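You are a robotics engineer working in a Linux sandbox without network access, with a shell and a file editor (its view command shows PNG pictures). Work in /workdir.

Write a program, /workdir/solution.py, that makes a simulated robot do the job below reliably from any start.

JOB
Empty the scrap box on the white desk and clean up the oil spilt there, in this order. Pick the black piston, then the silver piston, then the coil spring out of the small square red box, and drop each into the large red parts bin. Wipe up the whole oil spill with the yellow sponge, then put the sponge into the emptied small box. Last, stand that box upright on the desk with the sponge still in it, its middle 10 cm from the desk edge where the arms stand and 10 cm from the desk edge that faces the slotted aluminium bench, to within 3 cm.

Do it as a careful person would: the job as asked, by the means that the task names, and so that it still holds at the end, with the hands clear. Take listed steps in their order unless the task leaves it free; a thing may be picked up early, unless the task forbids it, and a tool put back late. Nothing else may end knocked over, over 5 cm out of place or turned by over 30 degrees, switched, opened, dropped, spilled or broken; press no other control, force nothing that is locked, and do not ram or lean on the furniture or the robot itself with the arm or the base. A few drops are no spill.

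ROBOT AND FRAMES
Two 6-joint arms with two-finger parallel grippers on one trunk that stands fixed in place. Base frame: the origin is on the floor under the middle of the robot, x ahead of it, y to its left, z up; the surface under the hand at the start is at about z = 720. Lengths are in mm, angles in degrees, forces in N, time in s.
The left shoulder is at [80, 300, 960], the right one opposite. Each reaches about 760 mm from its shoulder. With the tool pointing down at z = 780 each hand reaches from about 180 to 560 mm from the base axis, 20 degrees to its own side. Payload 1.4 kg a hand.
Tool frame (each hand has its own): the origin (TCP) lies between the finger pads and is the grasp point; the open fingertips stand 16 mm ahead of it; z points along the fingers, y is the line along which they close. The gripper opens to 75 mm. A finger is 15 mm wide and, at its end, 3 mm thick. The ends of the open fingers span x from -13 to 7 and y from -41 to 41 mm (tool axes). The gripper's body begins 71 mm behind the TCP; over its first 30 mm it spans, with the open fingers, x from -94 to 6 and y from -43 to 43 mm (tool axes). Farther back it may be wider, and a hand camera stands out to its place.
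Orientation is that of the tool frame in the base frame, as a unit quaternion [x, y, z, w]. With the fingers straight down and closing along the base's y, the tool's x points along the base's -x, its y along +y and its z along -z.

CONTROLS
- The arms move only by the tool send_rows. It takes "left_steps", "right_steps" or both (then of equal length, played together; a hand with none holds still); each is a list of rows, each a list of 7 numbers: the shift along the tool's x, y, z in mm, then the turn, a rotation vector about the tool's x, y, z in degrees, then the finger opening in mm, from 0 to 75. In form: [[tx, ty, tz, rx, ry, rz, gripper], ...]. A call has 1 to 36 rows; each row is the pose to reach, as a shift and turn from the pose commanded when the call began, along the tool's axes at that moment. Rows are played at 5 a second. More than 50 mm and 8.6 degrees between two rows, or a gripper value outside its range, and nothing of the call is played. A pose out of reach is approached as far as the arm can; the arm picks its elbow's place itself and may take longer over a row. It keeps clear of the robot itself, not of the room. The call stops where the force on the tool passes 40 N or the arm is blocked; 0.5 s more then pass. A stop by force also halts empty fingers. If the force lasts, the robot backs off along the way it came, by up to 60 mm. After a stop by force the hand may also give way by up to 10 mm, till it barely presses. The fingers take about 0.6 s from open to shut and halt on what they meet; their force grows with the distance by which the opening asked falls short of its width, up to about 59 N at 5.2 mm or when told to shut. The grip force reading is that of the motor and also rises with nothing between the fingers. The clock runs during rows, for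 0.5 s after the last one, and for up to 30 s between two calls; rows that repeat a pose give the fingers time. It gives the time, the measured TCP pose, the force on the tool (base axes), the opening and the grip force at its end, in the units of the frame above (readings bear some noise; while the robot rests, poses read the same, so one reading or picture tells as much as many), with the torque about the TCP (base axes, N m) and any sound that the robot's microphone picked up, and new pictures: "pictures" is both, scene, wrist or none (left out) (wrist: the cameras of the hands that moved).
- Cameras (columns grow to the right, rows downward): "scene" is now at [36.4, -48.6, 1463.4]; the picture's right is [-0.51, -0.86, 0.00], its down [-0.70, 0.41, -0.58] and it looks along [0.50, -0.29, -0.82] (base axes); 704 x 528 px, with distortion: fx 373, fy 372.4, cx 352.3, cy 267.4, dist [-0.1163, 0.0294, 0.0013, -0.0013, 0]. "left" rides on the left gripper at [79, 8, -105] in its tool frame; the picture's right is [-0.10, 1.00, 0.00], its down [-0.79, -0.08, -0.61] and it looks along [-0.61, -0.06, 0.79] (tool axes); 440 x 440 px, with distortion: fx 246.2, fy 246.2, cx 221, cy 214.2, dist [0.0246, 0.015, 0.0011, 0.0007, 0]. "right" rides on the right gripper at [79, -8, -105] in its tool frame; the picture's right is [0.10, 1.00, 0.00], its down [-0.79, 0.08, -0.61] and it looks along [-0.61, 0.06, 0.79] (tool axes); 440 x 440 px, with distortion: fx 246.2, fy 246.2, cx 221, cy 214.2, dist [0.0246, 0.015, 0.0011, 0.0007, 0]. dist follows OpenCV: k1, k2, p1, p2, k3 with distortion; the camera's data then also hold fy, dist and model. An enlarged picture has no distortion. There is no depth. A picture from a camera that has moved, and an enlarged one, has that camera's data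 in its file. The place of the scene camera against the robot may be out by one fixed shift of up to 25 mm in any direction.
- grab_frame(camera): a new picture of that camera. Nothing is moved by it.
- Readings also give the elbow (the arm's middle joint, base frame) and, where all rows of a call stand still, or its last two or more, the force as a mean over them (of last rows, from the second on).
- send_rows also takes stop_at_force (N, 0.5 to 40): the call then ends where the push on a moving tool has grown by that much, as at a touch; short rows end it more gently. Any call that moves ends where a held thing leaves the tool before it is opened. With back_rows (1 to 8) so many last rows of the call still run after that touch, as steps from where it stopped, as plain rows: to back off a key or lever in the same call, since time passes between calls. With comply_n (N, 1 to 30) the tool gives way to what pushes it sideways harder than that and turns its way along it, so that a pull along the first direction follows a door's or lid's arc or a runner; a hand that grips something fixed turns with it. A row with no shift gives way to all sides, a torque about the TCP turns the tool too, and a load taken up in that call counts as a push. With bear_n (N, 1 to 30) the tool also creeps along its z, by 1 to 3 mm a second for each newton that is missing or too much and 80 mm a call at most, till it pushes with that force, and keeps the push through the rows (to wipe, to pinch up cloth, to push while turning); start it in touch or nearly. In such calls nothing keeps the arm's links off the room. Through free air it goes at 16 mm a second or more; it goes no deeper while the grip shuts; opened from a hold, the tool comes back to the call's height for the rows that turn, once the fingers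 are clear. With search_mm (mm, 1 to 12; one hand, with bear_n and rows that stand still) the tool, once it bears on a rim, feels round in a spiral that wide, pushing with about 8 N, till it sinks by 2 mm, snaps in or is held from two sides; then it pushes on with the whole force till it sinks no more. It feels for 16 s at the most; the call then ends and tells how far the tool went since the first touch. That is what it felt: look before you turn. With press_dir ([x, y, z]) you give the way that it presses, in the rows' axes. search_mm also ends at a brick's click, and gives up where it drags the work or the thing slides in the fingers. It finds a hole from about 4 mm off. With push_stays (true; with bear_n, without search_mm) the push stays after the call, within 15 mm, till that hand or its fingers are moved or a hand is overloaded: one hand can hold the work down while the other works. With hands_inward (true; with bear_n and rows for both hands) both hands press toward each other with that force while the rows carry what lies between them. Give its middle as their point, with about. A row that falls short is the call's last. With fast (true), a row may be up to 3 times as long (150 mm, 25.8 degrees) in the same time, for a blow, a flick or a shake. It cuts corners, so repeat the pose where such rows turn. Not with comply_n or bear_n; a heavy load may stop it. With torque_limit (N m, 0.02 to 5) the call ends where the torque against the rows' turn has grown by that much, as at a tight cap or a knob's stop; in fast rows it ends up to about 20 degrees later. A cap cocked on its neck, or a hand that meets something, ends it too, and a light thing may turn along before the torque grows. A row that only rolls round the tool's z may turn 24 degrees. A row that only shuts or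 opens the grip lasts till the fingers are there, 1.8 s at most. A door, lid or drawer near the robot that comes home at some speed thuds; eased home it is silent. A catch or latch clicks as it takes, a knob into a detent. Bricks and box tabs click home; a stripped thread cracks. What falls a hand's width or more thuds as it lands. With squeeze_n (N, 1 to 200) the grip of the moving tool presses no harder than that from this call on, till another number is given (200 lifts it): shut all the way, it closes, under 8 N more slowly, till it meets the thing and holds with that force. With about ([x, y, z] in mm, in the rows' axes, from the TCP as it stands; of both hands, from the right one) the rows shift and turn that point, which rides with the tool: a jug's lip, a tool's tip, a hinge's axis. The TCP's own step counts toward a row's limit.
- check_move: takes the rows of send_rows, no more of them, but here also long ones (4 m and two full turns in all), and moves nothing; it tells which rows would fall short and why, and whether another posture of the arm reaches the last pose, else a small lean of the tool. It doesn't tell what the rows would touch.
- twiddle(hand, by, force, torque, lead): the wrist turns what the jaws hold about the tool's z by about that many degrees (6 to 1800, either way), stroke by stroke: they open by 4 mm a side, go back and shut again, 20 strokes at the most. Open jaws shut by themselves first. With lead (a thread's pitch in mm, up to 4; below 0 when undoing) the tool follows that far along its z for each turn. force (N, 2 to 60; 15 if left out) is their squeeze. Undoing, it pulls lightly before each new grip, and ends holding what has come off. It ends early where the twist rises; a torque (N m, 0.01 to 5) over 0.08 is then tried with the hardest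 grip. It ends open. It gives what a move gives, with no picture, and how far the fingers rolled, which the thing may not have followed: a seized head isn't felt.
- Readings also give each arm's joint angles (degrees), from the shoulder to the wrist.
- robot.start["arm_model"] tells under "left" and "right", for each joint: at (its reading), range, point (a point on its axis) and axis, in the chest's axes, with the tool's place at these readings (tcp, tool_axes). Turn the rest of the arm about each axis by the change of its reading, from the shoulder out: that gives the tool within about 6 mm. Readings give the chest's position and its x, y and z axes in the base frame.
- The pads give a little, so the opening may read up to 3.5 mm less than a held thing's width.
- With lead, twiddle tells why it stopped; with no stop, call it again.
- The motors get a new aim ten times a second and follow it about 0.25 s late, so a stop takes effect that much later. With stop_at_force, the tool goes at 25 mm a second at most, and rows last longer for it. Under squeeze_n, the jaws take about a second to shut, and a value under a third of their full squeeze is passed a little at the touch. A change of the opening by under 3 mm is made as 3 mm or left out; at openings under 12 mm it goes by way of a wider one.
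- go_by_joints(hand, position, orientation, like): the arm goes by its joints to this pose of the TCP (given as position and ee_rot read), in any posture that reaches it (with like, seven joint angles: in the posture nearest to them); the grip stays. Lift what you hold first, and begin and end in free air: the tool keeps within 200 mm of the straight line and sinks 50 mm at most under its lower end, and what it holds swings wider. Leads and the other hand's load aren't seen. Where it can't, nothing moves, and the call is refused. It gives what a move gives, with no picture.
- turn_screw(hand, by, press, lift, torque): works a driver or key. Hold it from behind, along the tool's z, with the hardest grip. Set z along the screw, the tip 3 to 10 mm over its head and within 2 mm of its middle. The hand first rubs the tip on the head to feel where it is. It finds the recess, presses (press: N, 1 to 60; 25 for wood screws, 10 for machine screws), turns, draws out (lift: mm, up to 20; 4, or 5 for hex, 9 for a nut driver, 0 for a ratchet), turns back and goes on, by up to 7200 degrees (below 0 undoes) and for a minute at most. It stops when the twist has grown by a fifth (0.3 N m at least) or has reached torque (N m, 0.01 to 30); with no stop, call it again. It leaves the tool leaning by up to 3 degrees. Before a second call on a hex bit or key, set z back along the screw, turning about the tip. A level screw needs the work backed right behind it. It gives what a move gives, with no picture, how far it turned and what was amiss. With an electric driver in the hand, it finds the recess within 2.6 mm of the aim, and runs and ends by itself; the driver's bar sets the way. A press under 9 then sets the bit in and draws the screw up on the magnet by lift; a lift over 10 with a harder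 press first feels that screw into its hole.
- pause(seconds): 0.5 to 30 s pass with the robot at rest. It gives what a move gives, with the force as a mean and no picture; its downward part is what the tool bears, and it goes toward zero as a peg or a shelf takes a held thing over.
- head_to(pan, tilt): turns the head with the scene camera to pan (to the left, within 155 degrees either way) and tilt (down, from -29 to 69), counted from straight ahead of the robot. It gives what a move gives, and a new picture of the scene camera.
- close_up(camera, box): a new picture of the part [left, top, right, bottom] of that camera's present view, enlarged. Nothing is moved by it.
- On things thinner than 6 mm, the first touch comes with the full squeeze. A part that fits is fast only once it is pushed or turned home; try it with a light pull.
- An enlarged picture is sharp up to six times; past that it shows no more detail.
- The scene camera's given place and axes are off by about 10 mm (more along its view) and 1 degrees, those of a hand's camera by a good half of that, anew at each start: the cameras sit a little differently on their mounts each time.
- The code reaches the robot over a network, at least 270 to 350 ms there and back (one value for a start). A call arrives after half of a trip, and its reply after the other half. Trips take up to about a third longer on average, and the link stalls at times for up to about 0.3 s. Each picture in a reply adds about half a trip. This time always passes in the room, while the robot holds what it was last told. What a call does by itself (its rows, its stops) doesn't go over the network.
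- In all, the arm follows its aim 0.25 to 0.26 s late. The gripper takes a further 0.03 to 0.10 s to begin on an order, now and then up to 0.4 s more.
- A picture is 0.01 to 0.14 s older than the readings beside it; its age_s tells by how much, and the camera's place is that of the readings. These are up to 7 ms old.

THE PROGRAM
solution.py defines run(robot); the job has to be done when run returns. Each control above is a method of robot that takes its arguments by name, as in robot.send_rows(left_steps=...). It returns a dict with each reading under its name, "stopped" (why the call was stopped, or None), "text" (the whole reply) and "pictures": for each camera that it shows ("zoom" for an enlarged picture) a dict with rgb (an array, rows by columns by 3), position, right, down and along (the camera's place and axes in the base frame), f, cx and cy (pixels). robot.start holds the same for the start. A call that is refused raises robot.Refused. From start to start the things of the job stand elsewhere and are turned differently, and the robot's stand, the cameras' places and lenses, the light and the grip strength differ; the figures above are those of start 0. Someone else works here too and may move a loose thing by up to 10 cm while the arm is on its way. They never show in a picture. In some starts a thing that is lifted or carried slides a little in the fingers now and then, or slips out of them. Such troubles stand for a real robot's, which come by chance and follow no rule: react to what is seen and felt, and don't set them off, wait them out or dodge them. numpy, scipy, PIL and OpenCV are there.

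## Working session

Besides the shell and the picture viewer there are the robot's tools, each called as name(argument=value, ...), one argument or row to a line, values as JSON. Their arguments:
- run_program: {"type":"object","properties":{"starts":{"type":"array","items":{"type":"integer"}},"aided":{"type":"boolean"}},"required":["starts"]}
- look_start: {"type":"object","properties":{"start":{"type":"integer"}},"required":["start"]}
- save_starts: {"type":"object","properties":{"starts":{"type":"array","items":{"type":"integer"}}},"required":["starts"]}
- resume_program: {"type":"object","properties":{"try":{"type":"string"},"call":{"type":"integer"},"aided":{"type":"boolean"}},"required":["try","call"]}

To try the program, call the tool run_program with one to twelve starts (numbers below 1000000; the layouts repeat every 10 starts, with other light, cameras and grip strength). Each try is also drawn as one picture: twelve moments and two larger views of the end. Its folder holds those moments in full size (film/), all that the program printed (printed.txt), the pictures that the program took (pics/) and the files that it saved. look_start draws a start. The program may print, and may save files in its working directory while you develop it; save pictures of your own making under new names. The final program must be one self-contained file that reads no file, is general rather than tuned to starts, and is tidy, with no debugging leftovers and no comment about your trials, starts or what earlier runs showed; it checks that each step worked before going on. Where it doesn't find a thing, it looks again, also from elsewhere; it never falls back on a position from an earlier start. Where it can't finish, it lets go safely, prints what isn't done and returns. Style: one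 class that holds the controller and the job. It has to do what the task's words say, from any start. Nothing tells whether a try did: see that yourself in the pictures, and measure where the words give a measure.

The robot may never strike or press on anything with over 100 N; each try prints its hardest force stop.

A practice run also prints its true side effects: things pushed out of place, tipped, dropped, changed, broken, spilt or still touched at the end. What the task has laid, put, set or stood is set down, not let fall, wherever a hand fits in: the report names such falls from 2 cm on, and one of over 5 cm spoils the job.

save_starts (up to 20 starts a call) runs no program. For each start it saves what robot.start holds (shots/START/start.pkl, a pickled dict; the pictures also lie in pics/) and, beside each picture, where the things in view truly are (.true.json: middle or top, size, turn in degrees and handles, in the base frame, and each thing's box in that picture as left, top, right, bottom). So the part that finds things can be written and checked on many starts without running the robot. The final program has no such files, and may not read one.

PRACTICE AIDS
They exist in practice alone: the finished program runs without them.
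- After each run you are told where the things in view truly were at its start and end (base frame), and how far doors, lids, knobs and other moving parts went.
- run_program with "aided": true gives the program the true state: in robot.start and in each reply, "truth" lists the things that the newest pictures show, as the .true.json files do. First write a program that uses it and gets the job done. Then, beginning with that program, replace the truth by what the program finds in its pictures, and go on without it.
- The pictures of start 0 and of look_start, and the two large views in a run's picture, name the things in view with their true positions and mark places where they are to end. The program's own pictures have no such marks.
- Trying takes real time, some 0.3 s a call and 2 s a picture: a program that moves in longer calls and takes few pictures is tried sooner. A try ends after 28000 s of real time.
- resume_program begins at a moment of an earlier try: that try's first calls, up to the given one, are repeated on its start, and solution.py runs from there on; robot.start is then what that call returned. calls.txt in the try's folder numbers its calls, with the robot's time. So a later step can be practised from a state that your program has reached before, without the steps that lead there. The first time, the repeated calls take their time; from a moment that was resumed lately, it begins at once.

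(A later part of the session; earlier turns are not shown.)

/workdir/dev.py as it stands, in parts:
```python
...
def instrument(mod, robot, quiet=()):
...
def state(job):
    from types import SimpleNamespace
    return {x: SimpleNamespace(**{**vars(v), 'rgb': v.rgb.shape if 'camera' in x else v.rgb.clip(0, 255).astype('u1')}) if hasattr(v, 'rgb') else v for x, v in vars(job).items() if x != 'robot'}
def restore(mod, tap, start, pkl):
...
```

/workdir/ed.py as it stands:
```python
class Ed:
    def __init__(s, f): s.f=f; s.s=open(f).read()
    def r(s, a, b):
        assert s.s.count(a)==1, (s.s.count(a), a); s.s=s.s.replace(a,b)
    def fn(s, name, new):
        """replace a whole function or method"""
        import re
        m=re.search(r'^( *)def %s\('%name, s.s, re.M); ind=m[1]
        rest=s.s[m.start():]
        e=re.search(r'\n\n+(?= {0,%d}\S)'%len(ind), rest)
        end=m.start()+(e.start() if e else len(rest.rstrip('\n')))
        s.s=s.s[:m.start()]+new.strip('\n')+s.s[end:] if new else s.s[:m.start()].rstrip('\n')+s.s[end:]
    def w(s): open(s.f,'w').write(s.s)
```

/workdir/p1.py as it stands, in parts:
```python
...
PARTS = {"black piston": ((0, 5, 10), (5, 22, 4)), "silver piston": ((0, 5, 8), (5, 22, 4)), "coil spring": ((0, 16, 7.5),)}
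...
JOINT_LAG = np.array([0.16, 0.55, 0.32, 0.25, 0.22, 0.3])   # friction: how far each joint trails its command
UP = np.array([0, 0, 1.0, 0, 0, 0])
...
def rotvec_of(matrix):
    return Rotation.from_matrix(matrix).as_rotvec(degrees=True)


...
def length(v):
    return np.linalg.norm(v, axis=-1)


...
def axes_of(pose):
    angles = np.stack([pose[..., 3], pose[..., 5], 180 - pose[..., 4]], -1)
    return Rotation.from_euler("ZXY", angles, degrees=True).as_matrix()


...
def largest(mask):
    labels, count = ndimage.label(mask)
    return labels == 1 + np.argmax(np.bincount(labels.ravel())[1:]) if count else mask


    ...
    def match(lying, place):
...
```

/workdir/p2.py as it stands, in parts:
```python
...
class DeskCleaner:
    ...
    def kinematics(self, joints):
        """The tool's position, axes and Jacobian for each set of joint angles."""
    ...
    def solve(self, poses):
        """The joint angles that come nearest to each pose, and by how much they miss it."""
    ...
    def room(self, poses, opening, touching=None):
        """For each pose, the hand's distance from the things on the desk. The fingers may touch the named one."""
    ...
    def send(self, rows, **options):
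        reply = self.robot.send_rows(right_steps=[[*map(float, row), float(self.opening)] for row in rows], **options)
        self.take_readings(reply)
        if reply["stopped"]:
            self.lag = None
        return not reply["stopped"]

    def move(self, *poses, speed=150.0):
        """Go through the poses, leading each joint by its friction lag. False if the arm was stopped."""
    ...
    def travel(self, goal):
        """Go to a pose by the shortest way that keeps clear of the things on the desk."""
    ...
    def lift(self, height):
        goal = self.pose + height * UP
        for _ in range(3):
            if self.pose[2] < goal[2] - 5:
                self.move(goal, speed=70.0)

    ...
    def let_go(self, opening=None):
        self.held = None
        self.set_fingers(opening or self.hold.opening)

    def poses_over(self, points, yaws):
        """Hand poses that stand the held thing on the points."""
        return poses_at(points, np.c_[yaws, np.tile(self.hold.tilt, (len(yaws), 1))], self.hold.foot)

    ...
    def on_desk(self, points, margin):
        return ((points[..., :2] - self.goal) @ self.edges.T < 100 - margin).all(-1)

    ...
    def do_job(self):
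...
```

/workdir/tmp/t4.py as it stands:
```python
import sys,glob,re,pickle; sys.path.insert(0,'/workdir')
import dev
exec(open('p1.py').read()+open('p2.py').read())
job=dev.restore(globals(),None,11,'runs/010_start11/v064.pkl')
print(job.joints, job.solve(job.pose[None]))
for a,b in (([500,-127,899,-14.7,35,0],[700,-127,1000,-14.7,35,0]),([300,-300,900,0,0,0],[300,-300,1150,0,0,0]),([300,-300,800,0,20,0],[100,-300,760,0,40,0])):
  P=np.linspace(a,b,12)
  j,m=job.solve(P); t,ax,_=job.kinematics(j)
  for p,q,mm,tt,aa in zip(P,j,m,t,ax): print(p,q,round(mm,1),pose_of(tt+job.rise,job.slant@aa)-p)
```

```bash
cd /workdir && python3 - <<'EOF'
from ed import Ed
e=Ed('p2.py')
e.fn('solve','''    def solve(self, poses):
        """The joint angles that come nearest to each pose, and by how much they miss it."""
        def toward(error, pull):
            return np.linalg.solve(pull @ pull.transpose(0, 2, 1) + 0.05 * np.eye(6), pull @ error[..., None])[..., 0]

        position, axes = poses[:, :3] - self.rise, self.slant.T @ axes_of(poses)
        low, high = np.minimum(self.arm.limits[:, 0], self.joints), np.maximum(self.arm.limits[:, 1], self.joints)
        joints, weight = np.tile(self.arm.at.clip(low, high), (len(poses), 1)), np.array([1, 1, 1, 4, 4, 4.0])
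        for _ in range(16):
            tcp, tool, jacobian = self.kinematics(joints)
            error = np.c_[position - tcp, rotvec_of(axes @ tool.transpose(0, 2, 1))] * weight
            pull = jacobian.transpose(0, 2, 1) * weight
            free = np.where(toward(error, pull) > 0, joints < high, joints > low)
            step = toward(error, pull * free[..., None])
            joints = np.clip(joints + step * 20 / np.maximum(abs(step).max(1, keepdims=True), 20), low, high)
        return joints, length(error)
''')
e.r("fine = self.solve(poses[chunk])[2] & self.solve(poses[chunk] + lift * UP)[2]","fine = self.solve(poses[chunk])[1] + self.solve(poses[chunk] + lift * UP)[1] < 1")
e.r("100 * cramped + 40 * (~self.solve(along)[2]).sum()","100 * cramped + 100 * self.solve(along)[1].max()")
e.r("""                fine = largest((room > -5) & (self.room(poses, self.width, "box") > 4) & self.on_desk(points, 22) & self.solve(poses)[2])""",
"""                fine = largest((room > -5) & (self.room(poses, self.width, "box") > 4) & self.on_desk(points, 22)
                               & (self.solve(poses)[1] < 1))""")
e.fn('move','''    def move(self, *poses, speed=150.0):
        """Go through the poses, leading each joint by its friction lag. False if the arm was stopped."""
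        path = np.array([self.pose, *poses])
        legs = np.diff(path, axis=0)
        times = np.r_[0, np.cumsum(np.maximum(length(legs[:, :3]) / speed, abs(legs[:, 3:]).sum(1) / 27) + 1e-3)]
        share = np.r_[np.linspace(0, 1, int(times[-1] * 5) + 6), 1, 1]
        steps = np.array([np.interp(times[-1] * share ** 2 * (3 - 2 * share), times, column) for column in path.T]).T
        for first in range(1, len(steps), 36):
            joints, _ = self.solve(np.vstack([self.pose, steps[first:first + 36]]))
            lags = [np.zeros(6) if self.lag is None else self.lag]
            for change in np.diff(joints, axis=0):
                lags.append(np.clip(lags[-1] + 10 * change, -JOINT_LAG, JOINT_LAG))
            position, axes, jacobian = self.kinematics(joints + lags)
            if not self.send(np.c_[(position - position[0]) @ axes[0], rotvec_of(axes[0].T @ axes)][1:]):
                return False
            behind = np.r_[position[-1] - self.position, rotvec_of(axes[-1] @ self.axes.T)]
            miss = np.linalg.solve(jacobian[-1], behind) - lags[-1]
            if length(behind[:3]) > 30:
                self.lag = None
                return False
            sag = miss if self.lag is None else np.clip(miss, -JOINT_LAG, JOINT_LAG) / 2
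            self.lag = lags[-1] + miss - sag
        return True
''')
e.w()
EOF
cat >> tmp/t4.py <<'EOF'
job.held='coil spring'
job.position=job.position+[0,0,43]
job.move=lambda *p,**k: [print('   ',q, job.room(q[None],14), job.solve(q[None])[1]) for q in p]
import time; t=time.time()
job.travel(np.array([614.8,-127,899,-14.7,35,0])); print(time.time()-t)
EOF
python3 tmp/t4.py
```

```text
[ 17.6  30.1 124.1  32.2 101.9  20.3] (array([[ 17.6,  30.1, 124. ,  32.2, 101.9,  20.3]]), array([0.]))
[ 500.  -127.   899.   -14.7   35.     0. ] [ 25.6  29.9  88.2  35.2 110.4  35.6] 0.0 [ 0. -0.  0.  0. -0. -0.]
[ 518.2 -127.   908.2  -14.7   35.     0. ] [ 24.6  33.1  81.1  38.7 109.9  34.6] 0.0 [-0. -0. -0. -0.  0. -0.]
[ 536.4 -127.   917.4  -14.7   35.     0. ] [ 23.7  36.7  73.3  42.6 109.5  33.7] 0.0 [-0. -0.  0. -0.  0. -0.]
[ 554.5 -127.   926.5  -14.7   35.     0. ] [ 22.8  40.8  64.3  47.2 109.1  32.9] 0.0 [ 0. -0.  0. -0.  0. -0.]
[ 572.7 -127.   935.7  -14.7   35.     0. ] [ 22.   46.   53.4  52.7 108.7  32.1] 0.0 [ 0. -0.  0.  0.  0.  0.]
[ 590.9 -127.   944.9  -14.7   35.     0. ] [ 21.2  53.3  38.2  60.4 108.3  31.4] 0.0 [-0. -0. -0.  0.  0.  0.]
[ 609.1 -127.   954.1  -14.7   35.     0. ] [ 20.5  54.1  36.   59.3 107.9  30.3] 11.6 [-6.6 -2.8 -3.3  0.5  1.8  1. ]
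[ 627.3 -127.   963.3  -14.7   35.     0. ] [ 19.8  54.   36.   56.8 107.5  29.1] 24.5 [-14.   -5.7  -7.1   1.1   3.8   2.1]
[ 645.5 -127.   972.5  -14.7   35.     0. ] [ 19.1  53.9  36.   54.2 107.1  28.1] 37.6 [-21.5  -8.4 -10.9   1.6   5.9   3.2]
[ 663.6 -127.   981.6  -14.7   35.     0. ] [ 18.6  53.8  36.   51.6 106.8  27. ] 50.7 [-29.2 -11.  -14.7   2.2   8.1   4.1]
[ 681.8 -127.   990.8  -14.7   35.     0. ] [ 18.   53.9  36.   49.  106.4  26.1] 63.9 [-37.1 -13.4 -18.6   2.8  10.3   5. ]
[ 700.  -127.  1000.   -14.7   35.     0. ] [ 17.5  53.9  36.   46.3 106.1  25.2] 77.2 [-45.1 -15.7 -22.5   3.4  12.5   5.8]
[ 300. -300.  900.    0.    0.    0.] [ -0.5   7.3 116.1  58.2  89.   -0.6] 0.0 [ 0. -0.  0.  0.  0.  0.]
[ 300.  -300.   922.7    0.     0.     0. ] [ -0.5   5.8 112.4  63.4  89.   -0.6] 0.0 [0. 0. 0. 0. 0. 0.]
[ 300.  -300.   945.5    0.     0.     0. ] [ -0.5   4.8 108.2  68.6  89.   -0.6] 0.0 [ 0.  0. -0. -0.  0.  0.]
[ 300.  -300.   968.2    0.     0.     0. ] [ -0.5   4.2 103.7  73.8  89.   -0.6] 0.0 [ 0. -0.  0. -0.  0.  0.]
[ 300.  -300.   990.9    0.     0.     0. ] [-0.5  4.1 98.6 78.9 89.  -0.6] 0.0 [ 0.  0. -0. -0.  0.  0.]
[ 300.  -300.  1013.6    0.     0.     0. ] [-0.5  3.7 94.3 83.  89.  -0.5] 3.6 [-0.2  0.  -2.6 -0.   0.6 -0. ]
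[ 300.  -300.  1036.4    0.     0.     0. ] [-0.5  1.4 93.8 83.  89.  -0.5] 20.0 [ -0.4   0.2 -14.5  -0.    3.5  -0. ]
[ 300.  -300.  1059.1    0.     0.     0. ] [-0.5 -0.6 92.9 83.  89.  -0.4] 36.5 [  0.3   0.4 -26.2  -0.    6.3  -0. ]
[ 300.  -300.  1081.8    0.     0.     0. ] [-0.4 -2.4 91.8 83.  89.  -0.3] 52.7 [  1.5   0.6 -37.6  -0.    9.2  -0.1]
[ 300.  -300.  1104.5    0.     0.     0. ] [-0.4 -3.9 90.4 83.  89.  -0.2] 68.9 [  3.3   0.8 -48.6  -0.   12.2  -0.1]
[ 300.  -300.  1127.3    0.     0.     0. ] [-0.4 -5.3 88.8 83.  89.  -0.1] 84.8 [  5.5   1.  -59.   -0.   15.2  -0. ]
[ 300. -300. 1150.    0.    0.    0.] [-0.4 -6.5 87.  83.  89.  -0.1] 100.5 [  7.9   1.2 -69.   -0.   18.2  -0. ]
[ 300. -300.  800.    0.   20.    0.] [ -0.7   2.9 147.6  11.2  88.9  -0.3] 0.0 [-0. -0. -0.  0. -0.  0.]
[ 281.8 -300.   796.4    0.    21.8    0. ] [ -0.8  -1.5 153.7   7.7  88.8  -0.4] 0.0 [-0. -0.  0.  0. -0. -0.]
[ 263.6 -300.   792.7    0.    23.6    0. ] [ -0.9  -6.2 159.7   4.6  88.8  -0.4] 0.0 [ 0. -0. -0. -0.  0.  0.]
[ 245.5 -300.   789.1    0.    25.5    0. ] [ -1.  -11.5 165.5   2.2  88.7  -0.5] 0.0 [-0.  0.  0. -0. -0.  0.]
[ 227.3 -300.   785.5    0.    27.3    0. ] [ -1.2 -16.9 170.    1.9  88.6  -0.7] 3.4 [ 2.  -0.1  1.4  0.  -0.6  0. ]
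[ 209.1 -300.   781.8    0.    29.1    0. ] [ -1.5 -20.5 170.    6.6  88.4  -1. ] 20.4 [11.5 -0.5  9.1  0.  -3.5  0.1]
[ 190.9 -300.   778.2    0.    30.9    0. ] [ -2.1 -25.4 170.   12.4  88.1  -1.5] 37.1 [19.9 -1.2 18.8  0.1 -6.3  0.2]
[ 172.7 -300.   774.5    0.    32.7    0. ] [ -3.3 -33.2 170.   20.7  87.4  -2.6] 53.2 [25.6 -2.4 32.   0.1 -8.5  0.4]
[ 154.5 -300.   770.9    0.    34.5    0. ] [ -6.9 -53.2 170.   39.   85.4  -5.8] 67.5 [18.4 -4.8 55.3  0.3 -8.4  0.8]
[ 136.4 -300.   767.3    0.    36.4    0. ] [-84.1 -83.  170.   83.   55.8 -83.3] 78.3 [-15.8 -29.3  66.2   0.2   0.2  -7.2]
[ 118.2 -300.   763.6    0.    38.2    0. ] [-71.2 -83.  170.   83.   58.3 -68.2] 69.4 [-0.5 -6.3 67.   0.3 -3.5  0.8]
[ 100. -300.  760.    0.   40.    0.] [ 72.4 -83.  170.   83.  120.6  70. ] 76.4 [14.5  9.9 69.7 -0.5 -6.3 -1.4]
    [ 300.2 -244.1  899.    -6.9   13.1   -8.9] [99.1] [0.]
    [ 614.8 -127.   899.   -14.7   35.     0. ] [48.5] [0.9]
    [ 614.8 -127.   899.   -14.7   35.     0. ] [48.5] [0.9]
0.3566627502441406
```

```bash
cd /workdir && cat >> dev.py <<'EOF'

def watch_hold(mod, job, tap):
    """Log where the held thing truly is in the tool's axes."""
    note = tap.note
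    def more(o):
        note(o)
        name = {'black piston': 'large piston', 'silver piston': 'small piston', 'box': 'reject box'}.get(job.held, job.held)
        if name and 'right_position' in o:
            for t in o.get('truth', []):
                if t['name'] == name and t['centre'][1] < 150:
                    R = mod['Rotation'].from_quat(o['right_ee_rot']).as_matrix()
                    tap.log(f'   INHAND {name} {(np.array(t["centre"]) - o["right_position"]) @ R}')
    tap.note = more

def inject_slips(job, tap, plan):
    """plan: name -> list of distances (mm of carrying) after which the thing is let go."""
    send = job.send; gone = [0.0]
    def g(rows, **k):
        todo = plan.get(job.held)
        if not todo or k: 
            if not job.held: gone[0] = 0.0
            return send(rows, **k)
        d = gone[0] + np.cumsum(np.linalg.norm(np.diff(np.vstack([np.zeros(6), rows])[:, :3], axis=0), axis=1))
        if d[-1] < todo[0]:
            gone[0] = d[-1]; return send(rows)
        i = min(int((d < todo[0]).sum()), 32); todo.pop(0); gone[0] = 0.0
        wide = min(job.width + (28 if job.held == 'sponge' else 12), 75)
        tap.log(f'SLIP {job.held}')
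        tap.send_rows(right_steps=[[*map(float, r), float(job.opening)] for r in rows[:i + 1]] + [[*map(float, rows[i]), wide]] * 3)
        send(np.zeros((2, 6))); job.lag = None
        return False
    job.send = g

def relocate(job, name, where, yaw=0):
    """Move a thing with the arm, then make the job forget it."""
    old = job.box, job.sponge
    for _ in range(3):
        if (job.pick_box if name == 'box' else job.pick_sponge)(): break
    pose = job.poses_over(np.r_[where, 720.0], np.array([job.pose[3] + yaw]))[0]
    job.move(job.pose + [0, 0, 40, 0, 0, 0], pose + [0, 0, 58, 0, 0, 0], pose + [0, 0, 15, 0, 0, 0], speed=80.); job.move(pose - [0, 0, 4, 0, 0, 0], speed=30.); job.let_go(); job.lift(70)
    job.box, job.sponge = old
    job.robot.log(f'RELOCATED {name}')
EOF
cat > exp_slip.py <<'EOF'

def run(robot):
    import sys, os; sys.path.insert(0, '/workdir')
    import dev
    tap, log = dev.instrument(globals(), robot)
    job = DeskCleaner(tap)
    log(os.getcwd())
    dev.watch_hold(globals(), job, tap)
    rng = np.random.default_rng(int(abs(robot.start['pictures']['scene']['position'][2]) * 1000))
    dev.inject_slips(job, tap, {**{n: [rng.uniform(10, 330)] for n in PARTS}, 'sponge': [rng.uniform(10, 400), rng.uniform(500, 1800)], 'box': [rng.uniform(10, 150)]})
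    job.do_job()
EOF
cat > exp.py <<'EOF'

def run(robot):
    import sys; sys.path.insert(0, '/workdir')
    import dev
    tap, log = dev.instrument(globals(), robot)
    job = DeskCleaner(tap)
    dev.watch_hold(globals(), job, tap)
    job.do_job()
EOF
cp exp.py exp_full.py
python3 - <<'EOF'
from ed import Ed
e=Ed('summ.py')
e.r("        m=re.match(r'take_hold","        if l.startswith(('SLIP','RELOC')): out.append(f'[{l}#{n}]')\n        m=re.match(r'take_hold")
e.w()
EOF
cat p1.py p2.py exp_slip.py > solution.py
```

```text
(no output)
```

run_program(
  starts=[20,21,22,23,25,29],
  aided=true,
)

```text
start 20: the program crashed; ended at 8 s after 4 calls; force stops 0; side effects: none; picture: runs/011_start20/film.png
truly, at the start (base frame, mm): large piston middle [439.0, -233.0, 735.0], turned 163.0 degrees; parts bin middle [630.0, -118.0, 784.0], turned 93.0 degrees; small piston middle [398.0, -255.0, 735.0], turned 163.0 degrees; coil spring middle [429.0, -265.0, 732.0], turned 163.0 degrees; sponge middle [320.0, -170.0, 731.0]; reject box middle [419.0, -244.0, 740.0], turned 163.0 degrees; white desk top [520.0, -150.0, 720.0], turned -180.0 degrees; cap pusher middle [655.0, 417.0, 840.0], slid to 0.0 (shut 0.0, open 74.0); space bar middle [551.0, -520.0, 744.0], slid to -0.0 (shut 0.0, open 2.0); network cable middle [535.0, -78.0, 727.0]; hex bolt middle [612.0, -143.0, 729.0], turned 102.0 degrees; escape key middle [654.0, -403.0, 744.0], slid to -0.0 (shut 0.0, open 2.0); hex bolt middle [655.0, -141.0, 729.0], turned -32.0 degrees; laptop middle [569.0, -545.0, 736.0], turned -93.0 degrees; hex bolt middle [652.0, -91.0, 730.0], turned 35.0 degrees; hex bolt middle [696.0, -139.0, 729.0], turned -166.0 degrees
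truly, at the end (base frame, mm): large piston middle [439.0, -233.0, 735.0], turned 163.0 degrees; parts bin middle [630.0, -118.0, 784.0], turned 93.0 degrees; small piston middle [398.0, -255.0, 735.0], turned 163.0 degrees; coil spring middle [429.0, -265.0, 732.0], turned 163.0 degrees; sponge middle [320.0, -170.0, 731.0]; reject box middle [419.0, -244.0, 740.0], turned 163.0 degrees; white desk top [520.0, -150.0, 720.0], turned -180.0 degrees; cap pusher middle [655.0, 417.0, 840.0], slid to 0.0 (shut 0.0, open 74.0); wide-bore barrel middle [436.0, 614.0, 816.0], turned 42.0 degrees; space bar middle [551.0, -520.0, 744.0], slid to -0.0 (shut 0.0, open 2.0); sticky note middle [476.0, -659.0, 744.0], turned -89.0 degrees; laptop middle [569.0, -545.0, 736.0], turned -93.0 degrees; barrel tray middle [380.0, 670.0, 805.0], turned -180.0 degrees; large piston middle [788.0, 268.0, 828.0], turned -180.0 degrees; small piston middle [788.0, 242.0, 828.0], turned -180.0 degrees; escape key middle [654.0, -403.0, 744.0], slid to -0.0 (shut 0.0, open 2.0)
truly, parts that move: cap pusher slides from 0 (shut) to 74 (open) mm: 0 at the start, 0 to 0 on the way, 0 at the end; space bar slides from 0 (shut) to 2 (open) mm: -0 at the start, -0 to -0 on the way, -0 at the end; escape key slides from 0 (shut) to 2 (open) mm: -0 at the start, -0 to -0 on the way, -0 at the end; enter key slides from 0 (shut) to 2 (open) mm: -0 at the start, -0 to -0 on the way, -0 at the end
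Traceback (most recent call last):
  File "solution.py", line 1245, in run
    job.do_job()
    ~~~~~~~~~~^^
  File "/workdir/dev.py", line 35, in g
    r = fn(*a, **k)
  File "solution.py", line 1229, in do_job
    step()
    ~~~~^^
  File "/workdir/dev.py", line 35, in g
    r = fn(*a, **k)
  File "solution.py", line 1202, in prepare
    self.find_goal(self.survey())
                   ~~~~~~~~~~~^^
  File "/workdir/dev.py", line 35, in g
    r = fn(*a, **k)
  File "solution.py", line 746, in survey
    view, area = self.overview()
                 ~~~~~~~~~~~~~^^
  File "solution.py", line 737, in overview
    view = self.head_view([[x, y, DESK] + self.head_shift for x, y in product(*WORK_AREA)])
  File "/workdir/dev.py", line 39, in g
    pickle.dump(({**vars(r), 'rgb': r.rgb.astype('f2')}, state(a[0])), open(f'v{tap.n:03d}.pkl', 'wb'))
    ~~~~~~~~~~~^^^^^^^^^^^^^^^^^^^^^^^^^^^^^^^^^^^^^^^^^^^^^^^^^^^^^^^^^^^^^^^^^^^^^^^^^^^^^^^^^^^^^^^^
AttributeError: Can't get local object 'inject_slips.<locals>.g'

start 21: the program crashed; ended at 9 s after 4 calls; force stops 0; side effects: none; picture: runs/011_start21/film.png
truly, at the start (base frame, mm): large piston middle [332.0, -252.0, 735.0], turned 78.0 degrees; parts bin middle [645.0, -135.0, 782.0], turned 74.0 degrees; small piston middle [307.0, -213.0, 735.0], turned 77.0 degrees; coil spring middle [300.0, -245.0, 732.0], turned 78.0 degrees; sponge middle [320.0, -120.0, 731.0]; reject box middle [320.0, -233.0, 740.0], turned 78.0 degrees; white desk top [520.0, -100.0, 720.0], turned -180.0 degrees; space bar middle [551.0, -470.0, 744.0], slid to -0.0 (shut 0.0, open 2.0); escape key middle [654.0, -353.0, 744.0], slid to -0.0 (shut 0.0, open 2.0); laptop middle [569.0, -495.0, 736.0], turned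 -93.0 degrees; hex bolt middle [661.0, -166.0, 728.0], turned -51.0 degrees; network cable middle [536.0, -28.0, 727.0]; sticky note middle [476.0, -609.0, 744.0], turned -89.0 degrees; hex bolt middle [674.0, -117.0, 728.0], turned 16.0 degrees; hex bolt middle [700.0, -177.0, 728.0], turned 175.0 degrees; enter key middle [585.0, -599.0, 744.0], slid to -0.0 (shut 0.0, open 2.0)
truly, at the end (base frame, mm): large piston middle [332.0, -252.0, 735.0], turned 78.0 degrees; parts bin middle [645.0, -135.0, 782.0], turned 74.0 degrees; small piston middle [307.0, -213.0, 735.0], turned 77.0 degrees; coil spring middle [300.0, -245.0, 732.0], turned 78.0 degrees; sponge middle [320.0, -120.0, 731.0]; reject box middle [320.0, -233.0, 740.0], turned 78.0 degrees; white desk top [520.0, -100.0, 720.0], turned -180.0 degrees; space bar middle [551.0, -470.0, 744.0], slid to -0.0 (shut 0.0, open 2.0); sticky note middle [476.0, -609.0, 744.0], turned -89.0 degrees; laptop middle [569.0, -495.0, 736.0], turned -93.0 degrees; network cable middle [536.0, -28.0, 727.0]; small piston middle [788.0, 292.0, 828.0], turned -180.0 degrees; large piston middle [788.0, 318.0, 828.0], turned -180.0 degrees; enter key middle [585.0, -599.0, 744.0], slid to -0.0 (shut 0.0, open 2.0); small piston middle [814.0, 292.0, 828.0], turned -180.0 degrees; escape key middle [654.0, -353.0, 744.0], slid to -0.0 (shut 0.0, open 2.0)
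truly, parts that move: space bar slides from 0 (shut) to 2 (open) mm: -0 at the start, -0 to -0 on the way, -0 at the end; escape key slides from 0 (shut) to 2 (open) mm: -0 at the start, -0 to -0 on the way, -0 at the end; enter key slides from 0 (shut) to 2 (open) mm: -0 at the start, -0 to -0 on the way, -0 at the end
Traceback (most recent call last):
  File "solution.py", line 1245, in run
    job.do_job()
    ~~~~~~~~~~^^
  File "/workdir/dev.py", line 35, in g
    r = fn(*a, **k)
  File "solution.py", line 1229, in do_job
    step()
    ~~~~^^
  File "/workdir/dev.py", line 35, in g
    r = fn(*a, **k)
  File "solution.py", line 1202, in prepare
    self.find_goal(self.survey())
                   ~~~~~~~~~~~^^
  File "/workdir/dev.py", line 35, in g
    r = fn(*a, **k)
  File "solution.py", line 746, in survey
    view, area = self.overview()
                 ~~~~~~~~~~~~~^^
  File "solution.py", line 737, in overview
    view = self.head_view([[x, y, DESK] + self.head_shift for x, y in product(*WORK_AREA)])
  File "/workdir/dev.py", line 39, in g
    pickle.dump(({**vars(r), 'rgb': r.rgb.astype('f2')}, state(a[0])), open(f'v{tap.n:03d}.pkl', 'wb'))
    ~~~~~~~~~~~^^^^^^^^^^^^^^^^^^^^^^^^^^^^^^^^^^^^^^^^^^^^^^^^^^^^^^^^^^^^^^^^^^^^^^^^^^^^^^^^^^^^^^^^
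AttributeError: Can't get local object 'inject_slips.<locals>.g'

start 22: the program crashed; ended at 8 s after 4 calls; force stops 0; side effects: none; picture: runs/011_start22/film.png
truly, at the start (base frame, mm): large piston middle [436.0, -215.0, 735.0], turned -144.0 degrees; parts bin middle [640.0, -61.0, 783.0], turned 22.0 degrees; small piston middle [429.0, -261.0, 735.0], turned -144.0 degrees; coil spring middle [456.0, -241.0, 732.0], turned -144.0 degrees; sponge middle [370.0, -170.0, 731.0]; reject box middle [433.0, -237.0, 740.0], turned -144.0 degrees; white desk top [570.0, -150.0, 720.0], turned -180.0 degrees; space bar middle [601.0, -520.0, 744.0], slid to -0.0 (shut 0.0, open 2.0); network cable middle [587.0, -77.0, 727.0]; wide-bore barrel middle [486.0, 614.0, 816.0], turned 42.0 degrees; escape key middle [704.0, -403.0, 744.0], slid to -0.0 (shut 0.0, open 2.0); laptop middle [619.0, -545.0, 736.0], turned -93.0 degrees; hex bolt middle [687.0, -112.0, 729.0], turned -169.0 degrees; barrel tray middle [430.0, 670.0, 805.0], turned -180.0 degrees; hex bolt middle [672.0, -73.0, 729.0], turned -35.0 degrees; hex bolt middle [655.0, -33.0, 729.0], turned 99.0 degrees
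truly, at the end (base frame, mm): large piston middle [436.0, -215.0, 735.0], turned -144.0 degrees; parts bin middle [640.0, -61.0, 783.0], turned 22.0 degrees; small piston middle [429.0, -261.0, 735.0], turned -144.0 degrees; coil spring middle [456.0, -241.0, 732.0], turned -144.0 degrees; sponge middle [370.0, -170.0, 731.0]; reject box middle [433.0, -237.0, 740.0], turned -144.0 degrees; white desk top [570.0, -150.0, 720.0], turned -180.0 degrees; space bar middle [601.0, -520.0, 744.0], slid to -0.0 (shut 0.0, open 2.0); sticky note middle [526.0, -659.0, 744.0], turned -89.0 degrees; hex bolt middle [639.0, 5.0, 729.0], turned -128.0 degrees; laptop middle [619.0, -545.0, 736.0], turned -93.0 degrees; large piston middle [838.0, 268.0, 828.0], turned -180.0 degrees; small piston middle [838.0, 242.0, 828.0], turned -180.0 degrees; network cable middle [587.0, -77.0, 727.0]; hex bolt middle [655.0, -33.0, 729.0], turned 99.0 degrees
truly, parts that move: space bar slides from 0 (shut) to 2 (open) mm: -0 at the start, -0 to -0 on the way, -0 at the end; escape key slides from 0 (shut) to 2 (open) mm: -0 at the start, -0 to -0 on the way, -0 at the end
Traceback (most recent call last):
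  File "solution.py", line 1245, in run
    job.do_job()
    ~~~~~~~~~~^^
  File "/workdir/dev.py", line 35, in g
    r = fn(*a, **k)
  File "solution.py", line 1229, in do_job
    step()
    ~~~~^^
  File "/workdir/dev.py", line 35, in g
    r = fn(*a, **k)
  File "solution.py", line 1202, in prepare
    self.find_goal(self.survey())
                   ~~~~~~~~~~~^^
  File "/workdir/dev.py", line 35, in g
    r = fn(*a, **k)
  File "solution.py", line 746, in survey
    view, area = self.overview()
                 ~~~~~~~~~~~~~^^
  File "solution.py", line 737, in overview
    view = self.head_view([[x, y, DESK] + self.head_shift for x, y in product(*WORK_AREA)])
  File "/workdir/dev.py", line 39, in g
    pickle.dump(({**vars(r), 'rgb': r.rgb.astype('f2')}, state(a[0])), open(f'v{tap.n:03d}.pkl', 'wb'))
    ~~~~~~~~~~~^^^^^^^^^^^^^^^^^^^^^^^^^^^^^^^^^^^^^^^^^^^^^^^^^^^^^^^^^^^^^^^^^^^^^^^^^^^^^^^^^^^^^^^^
AttributeError: Can't get local object 'inject_slips.<locals>.g'

start 23: the program crashed; ended at 6 s after 3 calls; force stops 0; side effects: none; picture: runs/011_start23/film.png
truly, at the start (base frame, mm): large piston middle [509.0, -269.0, 735.0], turned -102.0 degrees; parts bin middle [762.0, -130.0, 782.0], turned 14.0 degrees; small piston middle [534.0, -308.0, 735.0], turned -102.0 degrees; coil spring middle [541.0, -276.0, 732.0], turned -102.0 degrees; sponge middle [420.0, -220.0, 731.0]; reject box middle [521.0, -288.0, 740.0], turned -102.0 degrees; white desk top [620.0, -200.0, 720.0], turned -180.0 degrees; wide-bore barrel middle [424.0, 564.0, 816.0], turned 116.0 degrees; narrow-bore barrel middle [480.0, 564.0, 816.0], turned 79.0 degrees; wide-bore barrel middle [424.0, 620.0, 816.0], turned 5.0 degrees; wide-bore barrel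 middle [536.0, 564.0, 816.0], turned 42.0 degrees; narrow-bore barrel middle [480.0, 620.0, 816.0], turned -32.0 degrees; barrel tray middle [480.0, 620.0, 805.0], turned -180.0 degrees
truly, at the end (base frame, mm): large piston middle [509.0, -269.0, 735.0], turned -102.0 degrees; parts bin middle [762.0, -130.0, 782.0], turned 14.0 degrees; small piston middle [534.0, -308.0, 735.0], turned -102.0 degrees; coil spring middle [541.0, -276.0, 732.0], turned -102.0 degrees; sponge middle [420.0, -220.0, 731.0]; reject box middle [521.0, -288.0, 740.0], turned -102.0 degrees; white desk top [620.0, -200.0, 720.0], turned -180.0 degrees; wide-bore barrel middle [424.0, 564.0, 816.0], turned 116.0 degrees; narrow-bore barrel middle [480.0, 564.0, 816.0], turned 79.0 degrees; wide-bore barrel middle [424.0, 620.0, 816.0], turned 5.0 degrees; wide-bore barrel middle [536.0, 564.0, 816.0], turned 42.0 degrees; narrow-bore barrel middle [480.0, 620.0, 816.0], turned -32.0 degrees; barrel tray middle [480.0, 620.0, 805.0], turned -180.0 degrees; space bar middle [651.0, -570.0, 744.0], slid to -0.0 (shut 0.0, open 2.0)
truly, parts that move: space bar slides from 0 (shut) to 2 (open) mm: -0 at the start, -0 to -0 on the way, -0 at the end
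Traceback (most recent call last):
  File "solution.py", line 1245, in run
    job.do_job()
    ~~~~~~~~~~^^
  File "/workdir/dev.py", line 35, in g
    r = fn(*a, **k)
  File "solution.py", line 1229, in do_job
    step()
    ~~~~^^
  File "/workdir/dev.py", line 35, in g
    r = fn(*a, **k)
  File "solution.py", line 1202, in prepare
    self.find_goal(self.survey())
                   ~~~~~~~~~~~^^
  File "/workdir/dev.py", line 35, in g
    r = fn(*a, **k)
  File "solution.py", line 746, in survey
    view, area = self.overview()
                 ~~~~~~~~~~~~~^^
  File "solution.py", line 737, in overview
    view = self.head_view([[x, y, DESK] + self.head_shift for x, y in product(*WORK_AREA)])
  File "/workdir/dev.py", line 39, in g
    pickle.dump(({**vars(r), 'rgb': r.rgb.astype('f2')}, state(a[0])), open(f'v{tap.n:03d}.pkl', 'wb'))
    ~~~~~~~~~~~^^^^^^^^^^^^^^^^^^^^^^^^^^^^^^^^^^^^^^^^^^^^^^^^^^^^^^^^^^^^^^^^^^^^^^^^^^^^^^^^^^^^^^^^
AttributeError: Can't get local object 'inject_slips.<locals>.g'

start 25: the program crashed; ended at 6 s after 3 calls; force stops 0; side effects: none; picture: runs/011_start25/film.png
truly, at the start (base frame, mm): large piston middle [484.0, -317.0, 735.0], turned 98.0 degrees; parts bin middle [757.0, -109.0, 782.0], turned 166.0 degrees; small piston middle [447.0, -288.0, 735.0], turned 98.0 degrees; coil spring middle [451.0, -321.0, 732.0], turned 98.0 degrees; sponge middle [420.0, -220.0, 731.0]; reject box middle [466.0, -303.0, 740.0], turned 98.0 degrees; white desk top [620.0, -200.0, 720.0], turned -180.0 degrees; wide-bore barrel middle [424.0, 564.0, 816.0], turned 116.0 degrees; narrow-bore barrel middle [480.0, 564.0, 816.0], turned 79.0 degrees; wide-bore barrel middle [424.0, 620.0, 816.0], turned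 5.0 degrees; wide-bore barrel middle [536.0, 564.0, 816.0], turned 42.0 degrees; narrow-bore barrel middle [480.0, 620.0, 816.0], turned -32.0 degrees; barrel tray middle [480.0, 620.0, 805.0], turned -180.0 degrees
truly, at the end (base frame, mm): large piston middle [484.0, -317.0, 735.0], turned 98.0 degrees; parts bin middle [757.0, -109.0, 782.0], turned 166.0 degrees; small piston middle [447.0, -288.0, 735.0], turned 98.0 degrees; coil spring middle [451.0, -321.0, 732.0], turned 98.0 degrees; sponge middle [420.0, -220.0, 731.0]; reject box middle [466.0, -303.0, 740.0], turned 98.0 degrees; white desk top [620.0, -200.0, 720.0], turned -180.0 degrees; wide-bore barrel middle [424.0, 564.0, 816.0], turned 116.0 degrees; narrow-bore barrel middle [480.0, 564.0, 816.0], turned 79.0 degrees; wide-bore barrel middle [424.0, 620.0, 816.0], turned 5.0 degrees; wide-bore barrel middle [536.0, 564.0, 816.0], turned 42.0 degrees; narrow-bore barrel middle [480.0, 620.0, 816.0], turned -32.0 degrees; barrel tray middle [480.0, 620.0, 805.0], turned -180.0 degrees; space bar middle [651.0, -570.0, 744.0], slid to -0.0 (shut 0.0, open 2.0)
truly, parts that move: space bar slides from 0 (shut) to 2 (open) mm: -0 at the start, -0 to -0 on the way, -0 at the end
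Traceback (most recent call last):
  File "solution.py", line 1245, in run
    job.do_job()
    ~~~~~~~~~~^^
  File "/workdir/dev.py", line 35, in g
    r = fn(*a, **k)
  File "solution.py", line 1229, in do_job
    step()
    ~~~~^^
  File "/workdir/dev.py", line 35, in g
    r = fn(*a, **k)
  File "solution.py", line 1202, in prepare
    self.find_goal(self.survey())
                   ~~~~~~~~~~~^^
  File "/workdir/dev.py", line 35, in g
    r = fn(*a, **k)
  File "solution.py", line 746, in survey
    view, area = self.overview()
                 ~~~~~~~~~~~~~^^
  File "solution.py", line 737, in overview
    view = self.head_view([[x, y, DESK] + self.head_shift for x, y in product(*WORK_AREA)])
  File "/workdir/dev.py", line 39, in g
    pickle.dump(({**vars(r), 'rgb': r.rgb.astype('f2')}, state(a[0])), open(f'v{tap.n:03d}.pkl', 'wb'))
    ~~~~~~~~~~~^^^^^^^^^^^^^^^^^^^^^^^^^^^^^^^^^^^^^^^^^^^^^^^^^^^^^^^^^^^^^^^^^^^^^^^^^^^^^^^^^^^^^^^^
AttributeError: Can't get local object 'inject_slips.<locals>.g'

start 29: the program crashed; ended at 9 s after 4 calls; force stops 0; side effects: none; picture: runs/011_start29/film.png
truly, at the start (base frame, mm): large piston middle [310.0, -360.0, 735.0], turned -41.0 degrees; parts bin middle [635.0, -175.0, 782.0], turned 139.0 degrees; small piston middle [357.0, -358.0, 735.0], turned -42.0 degrees; coil spring middle [332.0, -336.0, 732.0], turned -41.0 degrees; sponge middle [320.0, -220.0, 731.0]; reject box middle [333.0, -359.0, 740.0], turned -41.0 degrees; white desk top [520.0, -200.0, 720.0], turned -180.0 degrees; cap pusher middle [655.0, 367.0, 840.0], slid to 0.0 (shut 0.0, open 74.0); network cable middle [536.0, -128.0, 727.0]; hex bolt middle [641.0, -206.0, 728.0], turned 148.0 degrees; space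 bar middle [551.0, -570.0, 744.0], slid to -0.0 (shut 0.0, open 2.0); hex bolt middle [696.0, -143.0, 728.0], turned -120.0 degrees; laptop middle [569.0, -595.0, 736.0], turned -93.0 degrees; large piston middle [788.0, 218.0, 828.0], turned -180.0 degrees; small piston middle [788.0, 192.0, 828.0], turned -180.0 degrees; large piston middle [814.0, 218.0, 828.0], turned -180.0 degrees
truly, at the end (base frame, mm): large piston middle [310.0, -360.0, 735.0], turned -41.0 degrees; parts bin middle [635.0, -175.0, 782.0], turned 139.0 degrees; small piston middle [357.0, -358.0, 735.0], turned -42.0 degrees; coil spring middle [332.0, -336.0, 732.0], turned -41.0 degrees; sponge middle [320.0, -220.0, 731.0]; reject box middle [333.0, -359.0, 740.0], turned -41.0 degrees; white desk top [520.0, -200.0, 720.0], turned -180.0 degrees; cap pusher middle [655.0, 367.0, 840.0], slid to 0.0 (shut 0.0, open 74.0); narrow-bore barrel middle [380.0, 564.0, 816.0], turned 79.0 degrees; wide-bore barrel middle [436.0, 564.0, 816.0], turned 42.0 degrees; wide-bore barrel middle [324.0, 564.0, 816.0], turned 116.0 degrees; barrel tray middle [380.0, 620.0, 805.0], turned -180.0 degrees; space bar middle [551.0, -570.0, 744.0], slid to -0.0 (shut 0.0, open 2.0); laptop middle [569.0, -595.0, 736.0], turned -93.0 degrees; large piston middle [788.0, 218.0, 828.0], turned -180.0 degrees; sticky note middle [476.0, -709.0, 744.0], turned -89.0 degrees
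truly, parts that move: cap pusher slides from 0 (shut) to 74 (open) mm: 0 at the start, 0 to 0 on the way, 0 at the end; space bar slides from 0 (shut) to 2 (open) mm: -0 at the start, -0 to -0 on the way, -0 at the end
Traceback (most recent call last):
  File "solution.py", line 1245, in run
    job.do_job()
    ~~~~~~~~~~^^
  File "/workdir/dev.py", line 35, in g
    r = fn(*a, **k)
  File "solution.py", line 1229, in do_job
    step()
    ~~~~^^
  File "/workdir/dev.py", line 35, in g
    r = fn(*a, **k)
  File "solution.py", line 1202, in prepare
    self.find_goal(self.survey())
                   ~~~~~~~~~~~^^
  File "/workdir/dev.py", line 35, in g
    r = fn(*a, **k)
  File "solution.py", line 746, in survey
    view, area = self.overview()
                 ~~~~~~~~~~~~~^^
  File "solution.py", line 737, in overview
    view = self.head_view([[x, y, DESK] + self.head_shift for x, y in product(*WORK_AREA)])
  File "/workdir/dev.py", line 39, in g
    pickle.dump(({**vars(r), 'rgb': r.rgb.astype('f2')}, state(a[0])), open(f'v{tap.n:03d}.pkl', 'wb'))
    ~~~~~~~~~~~^^^^^^^^^^^^^^^^^^^^^^^^^^^^^^^^^^^^^^^^^^^^^^^^^^^^^^^^^^^^^^^^^^^^^^^^^^^^^^^^^^^^^^^^
AttributeError: Can't get local object 'inject_slips.<locals>.g'
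```

```bash
cd /workdir && sed -i "s/for x, v in vars(job).items() if x != 'robot'}/for x, v in vars(job).items() if x != 'robot' and not callable(v)}/" dev.py && rm -rf runs/011* && grep -c "not callable(v)" dev.py
```

```text
1
```

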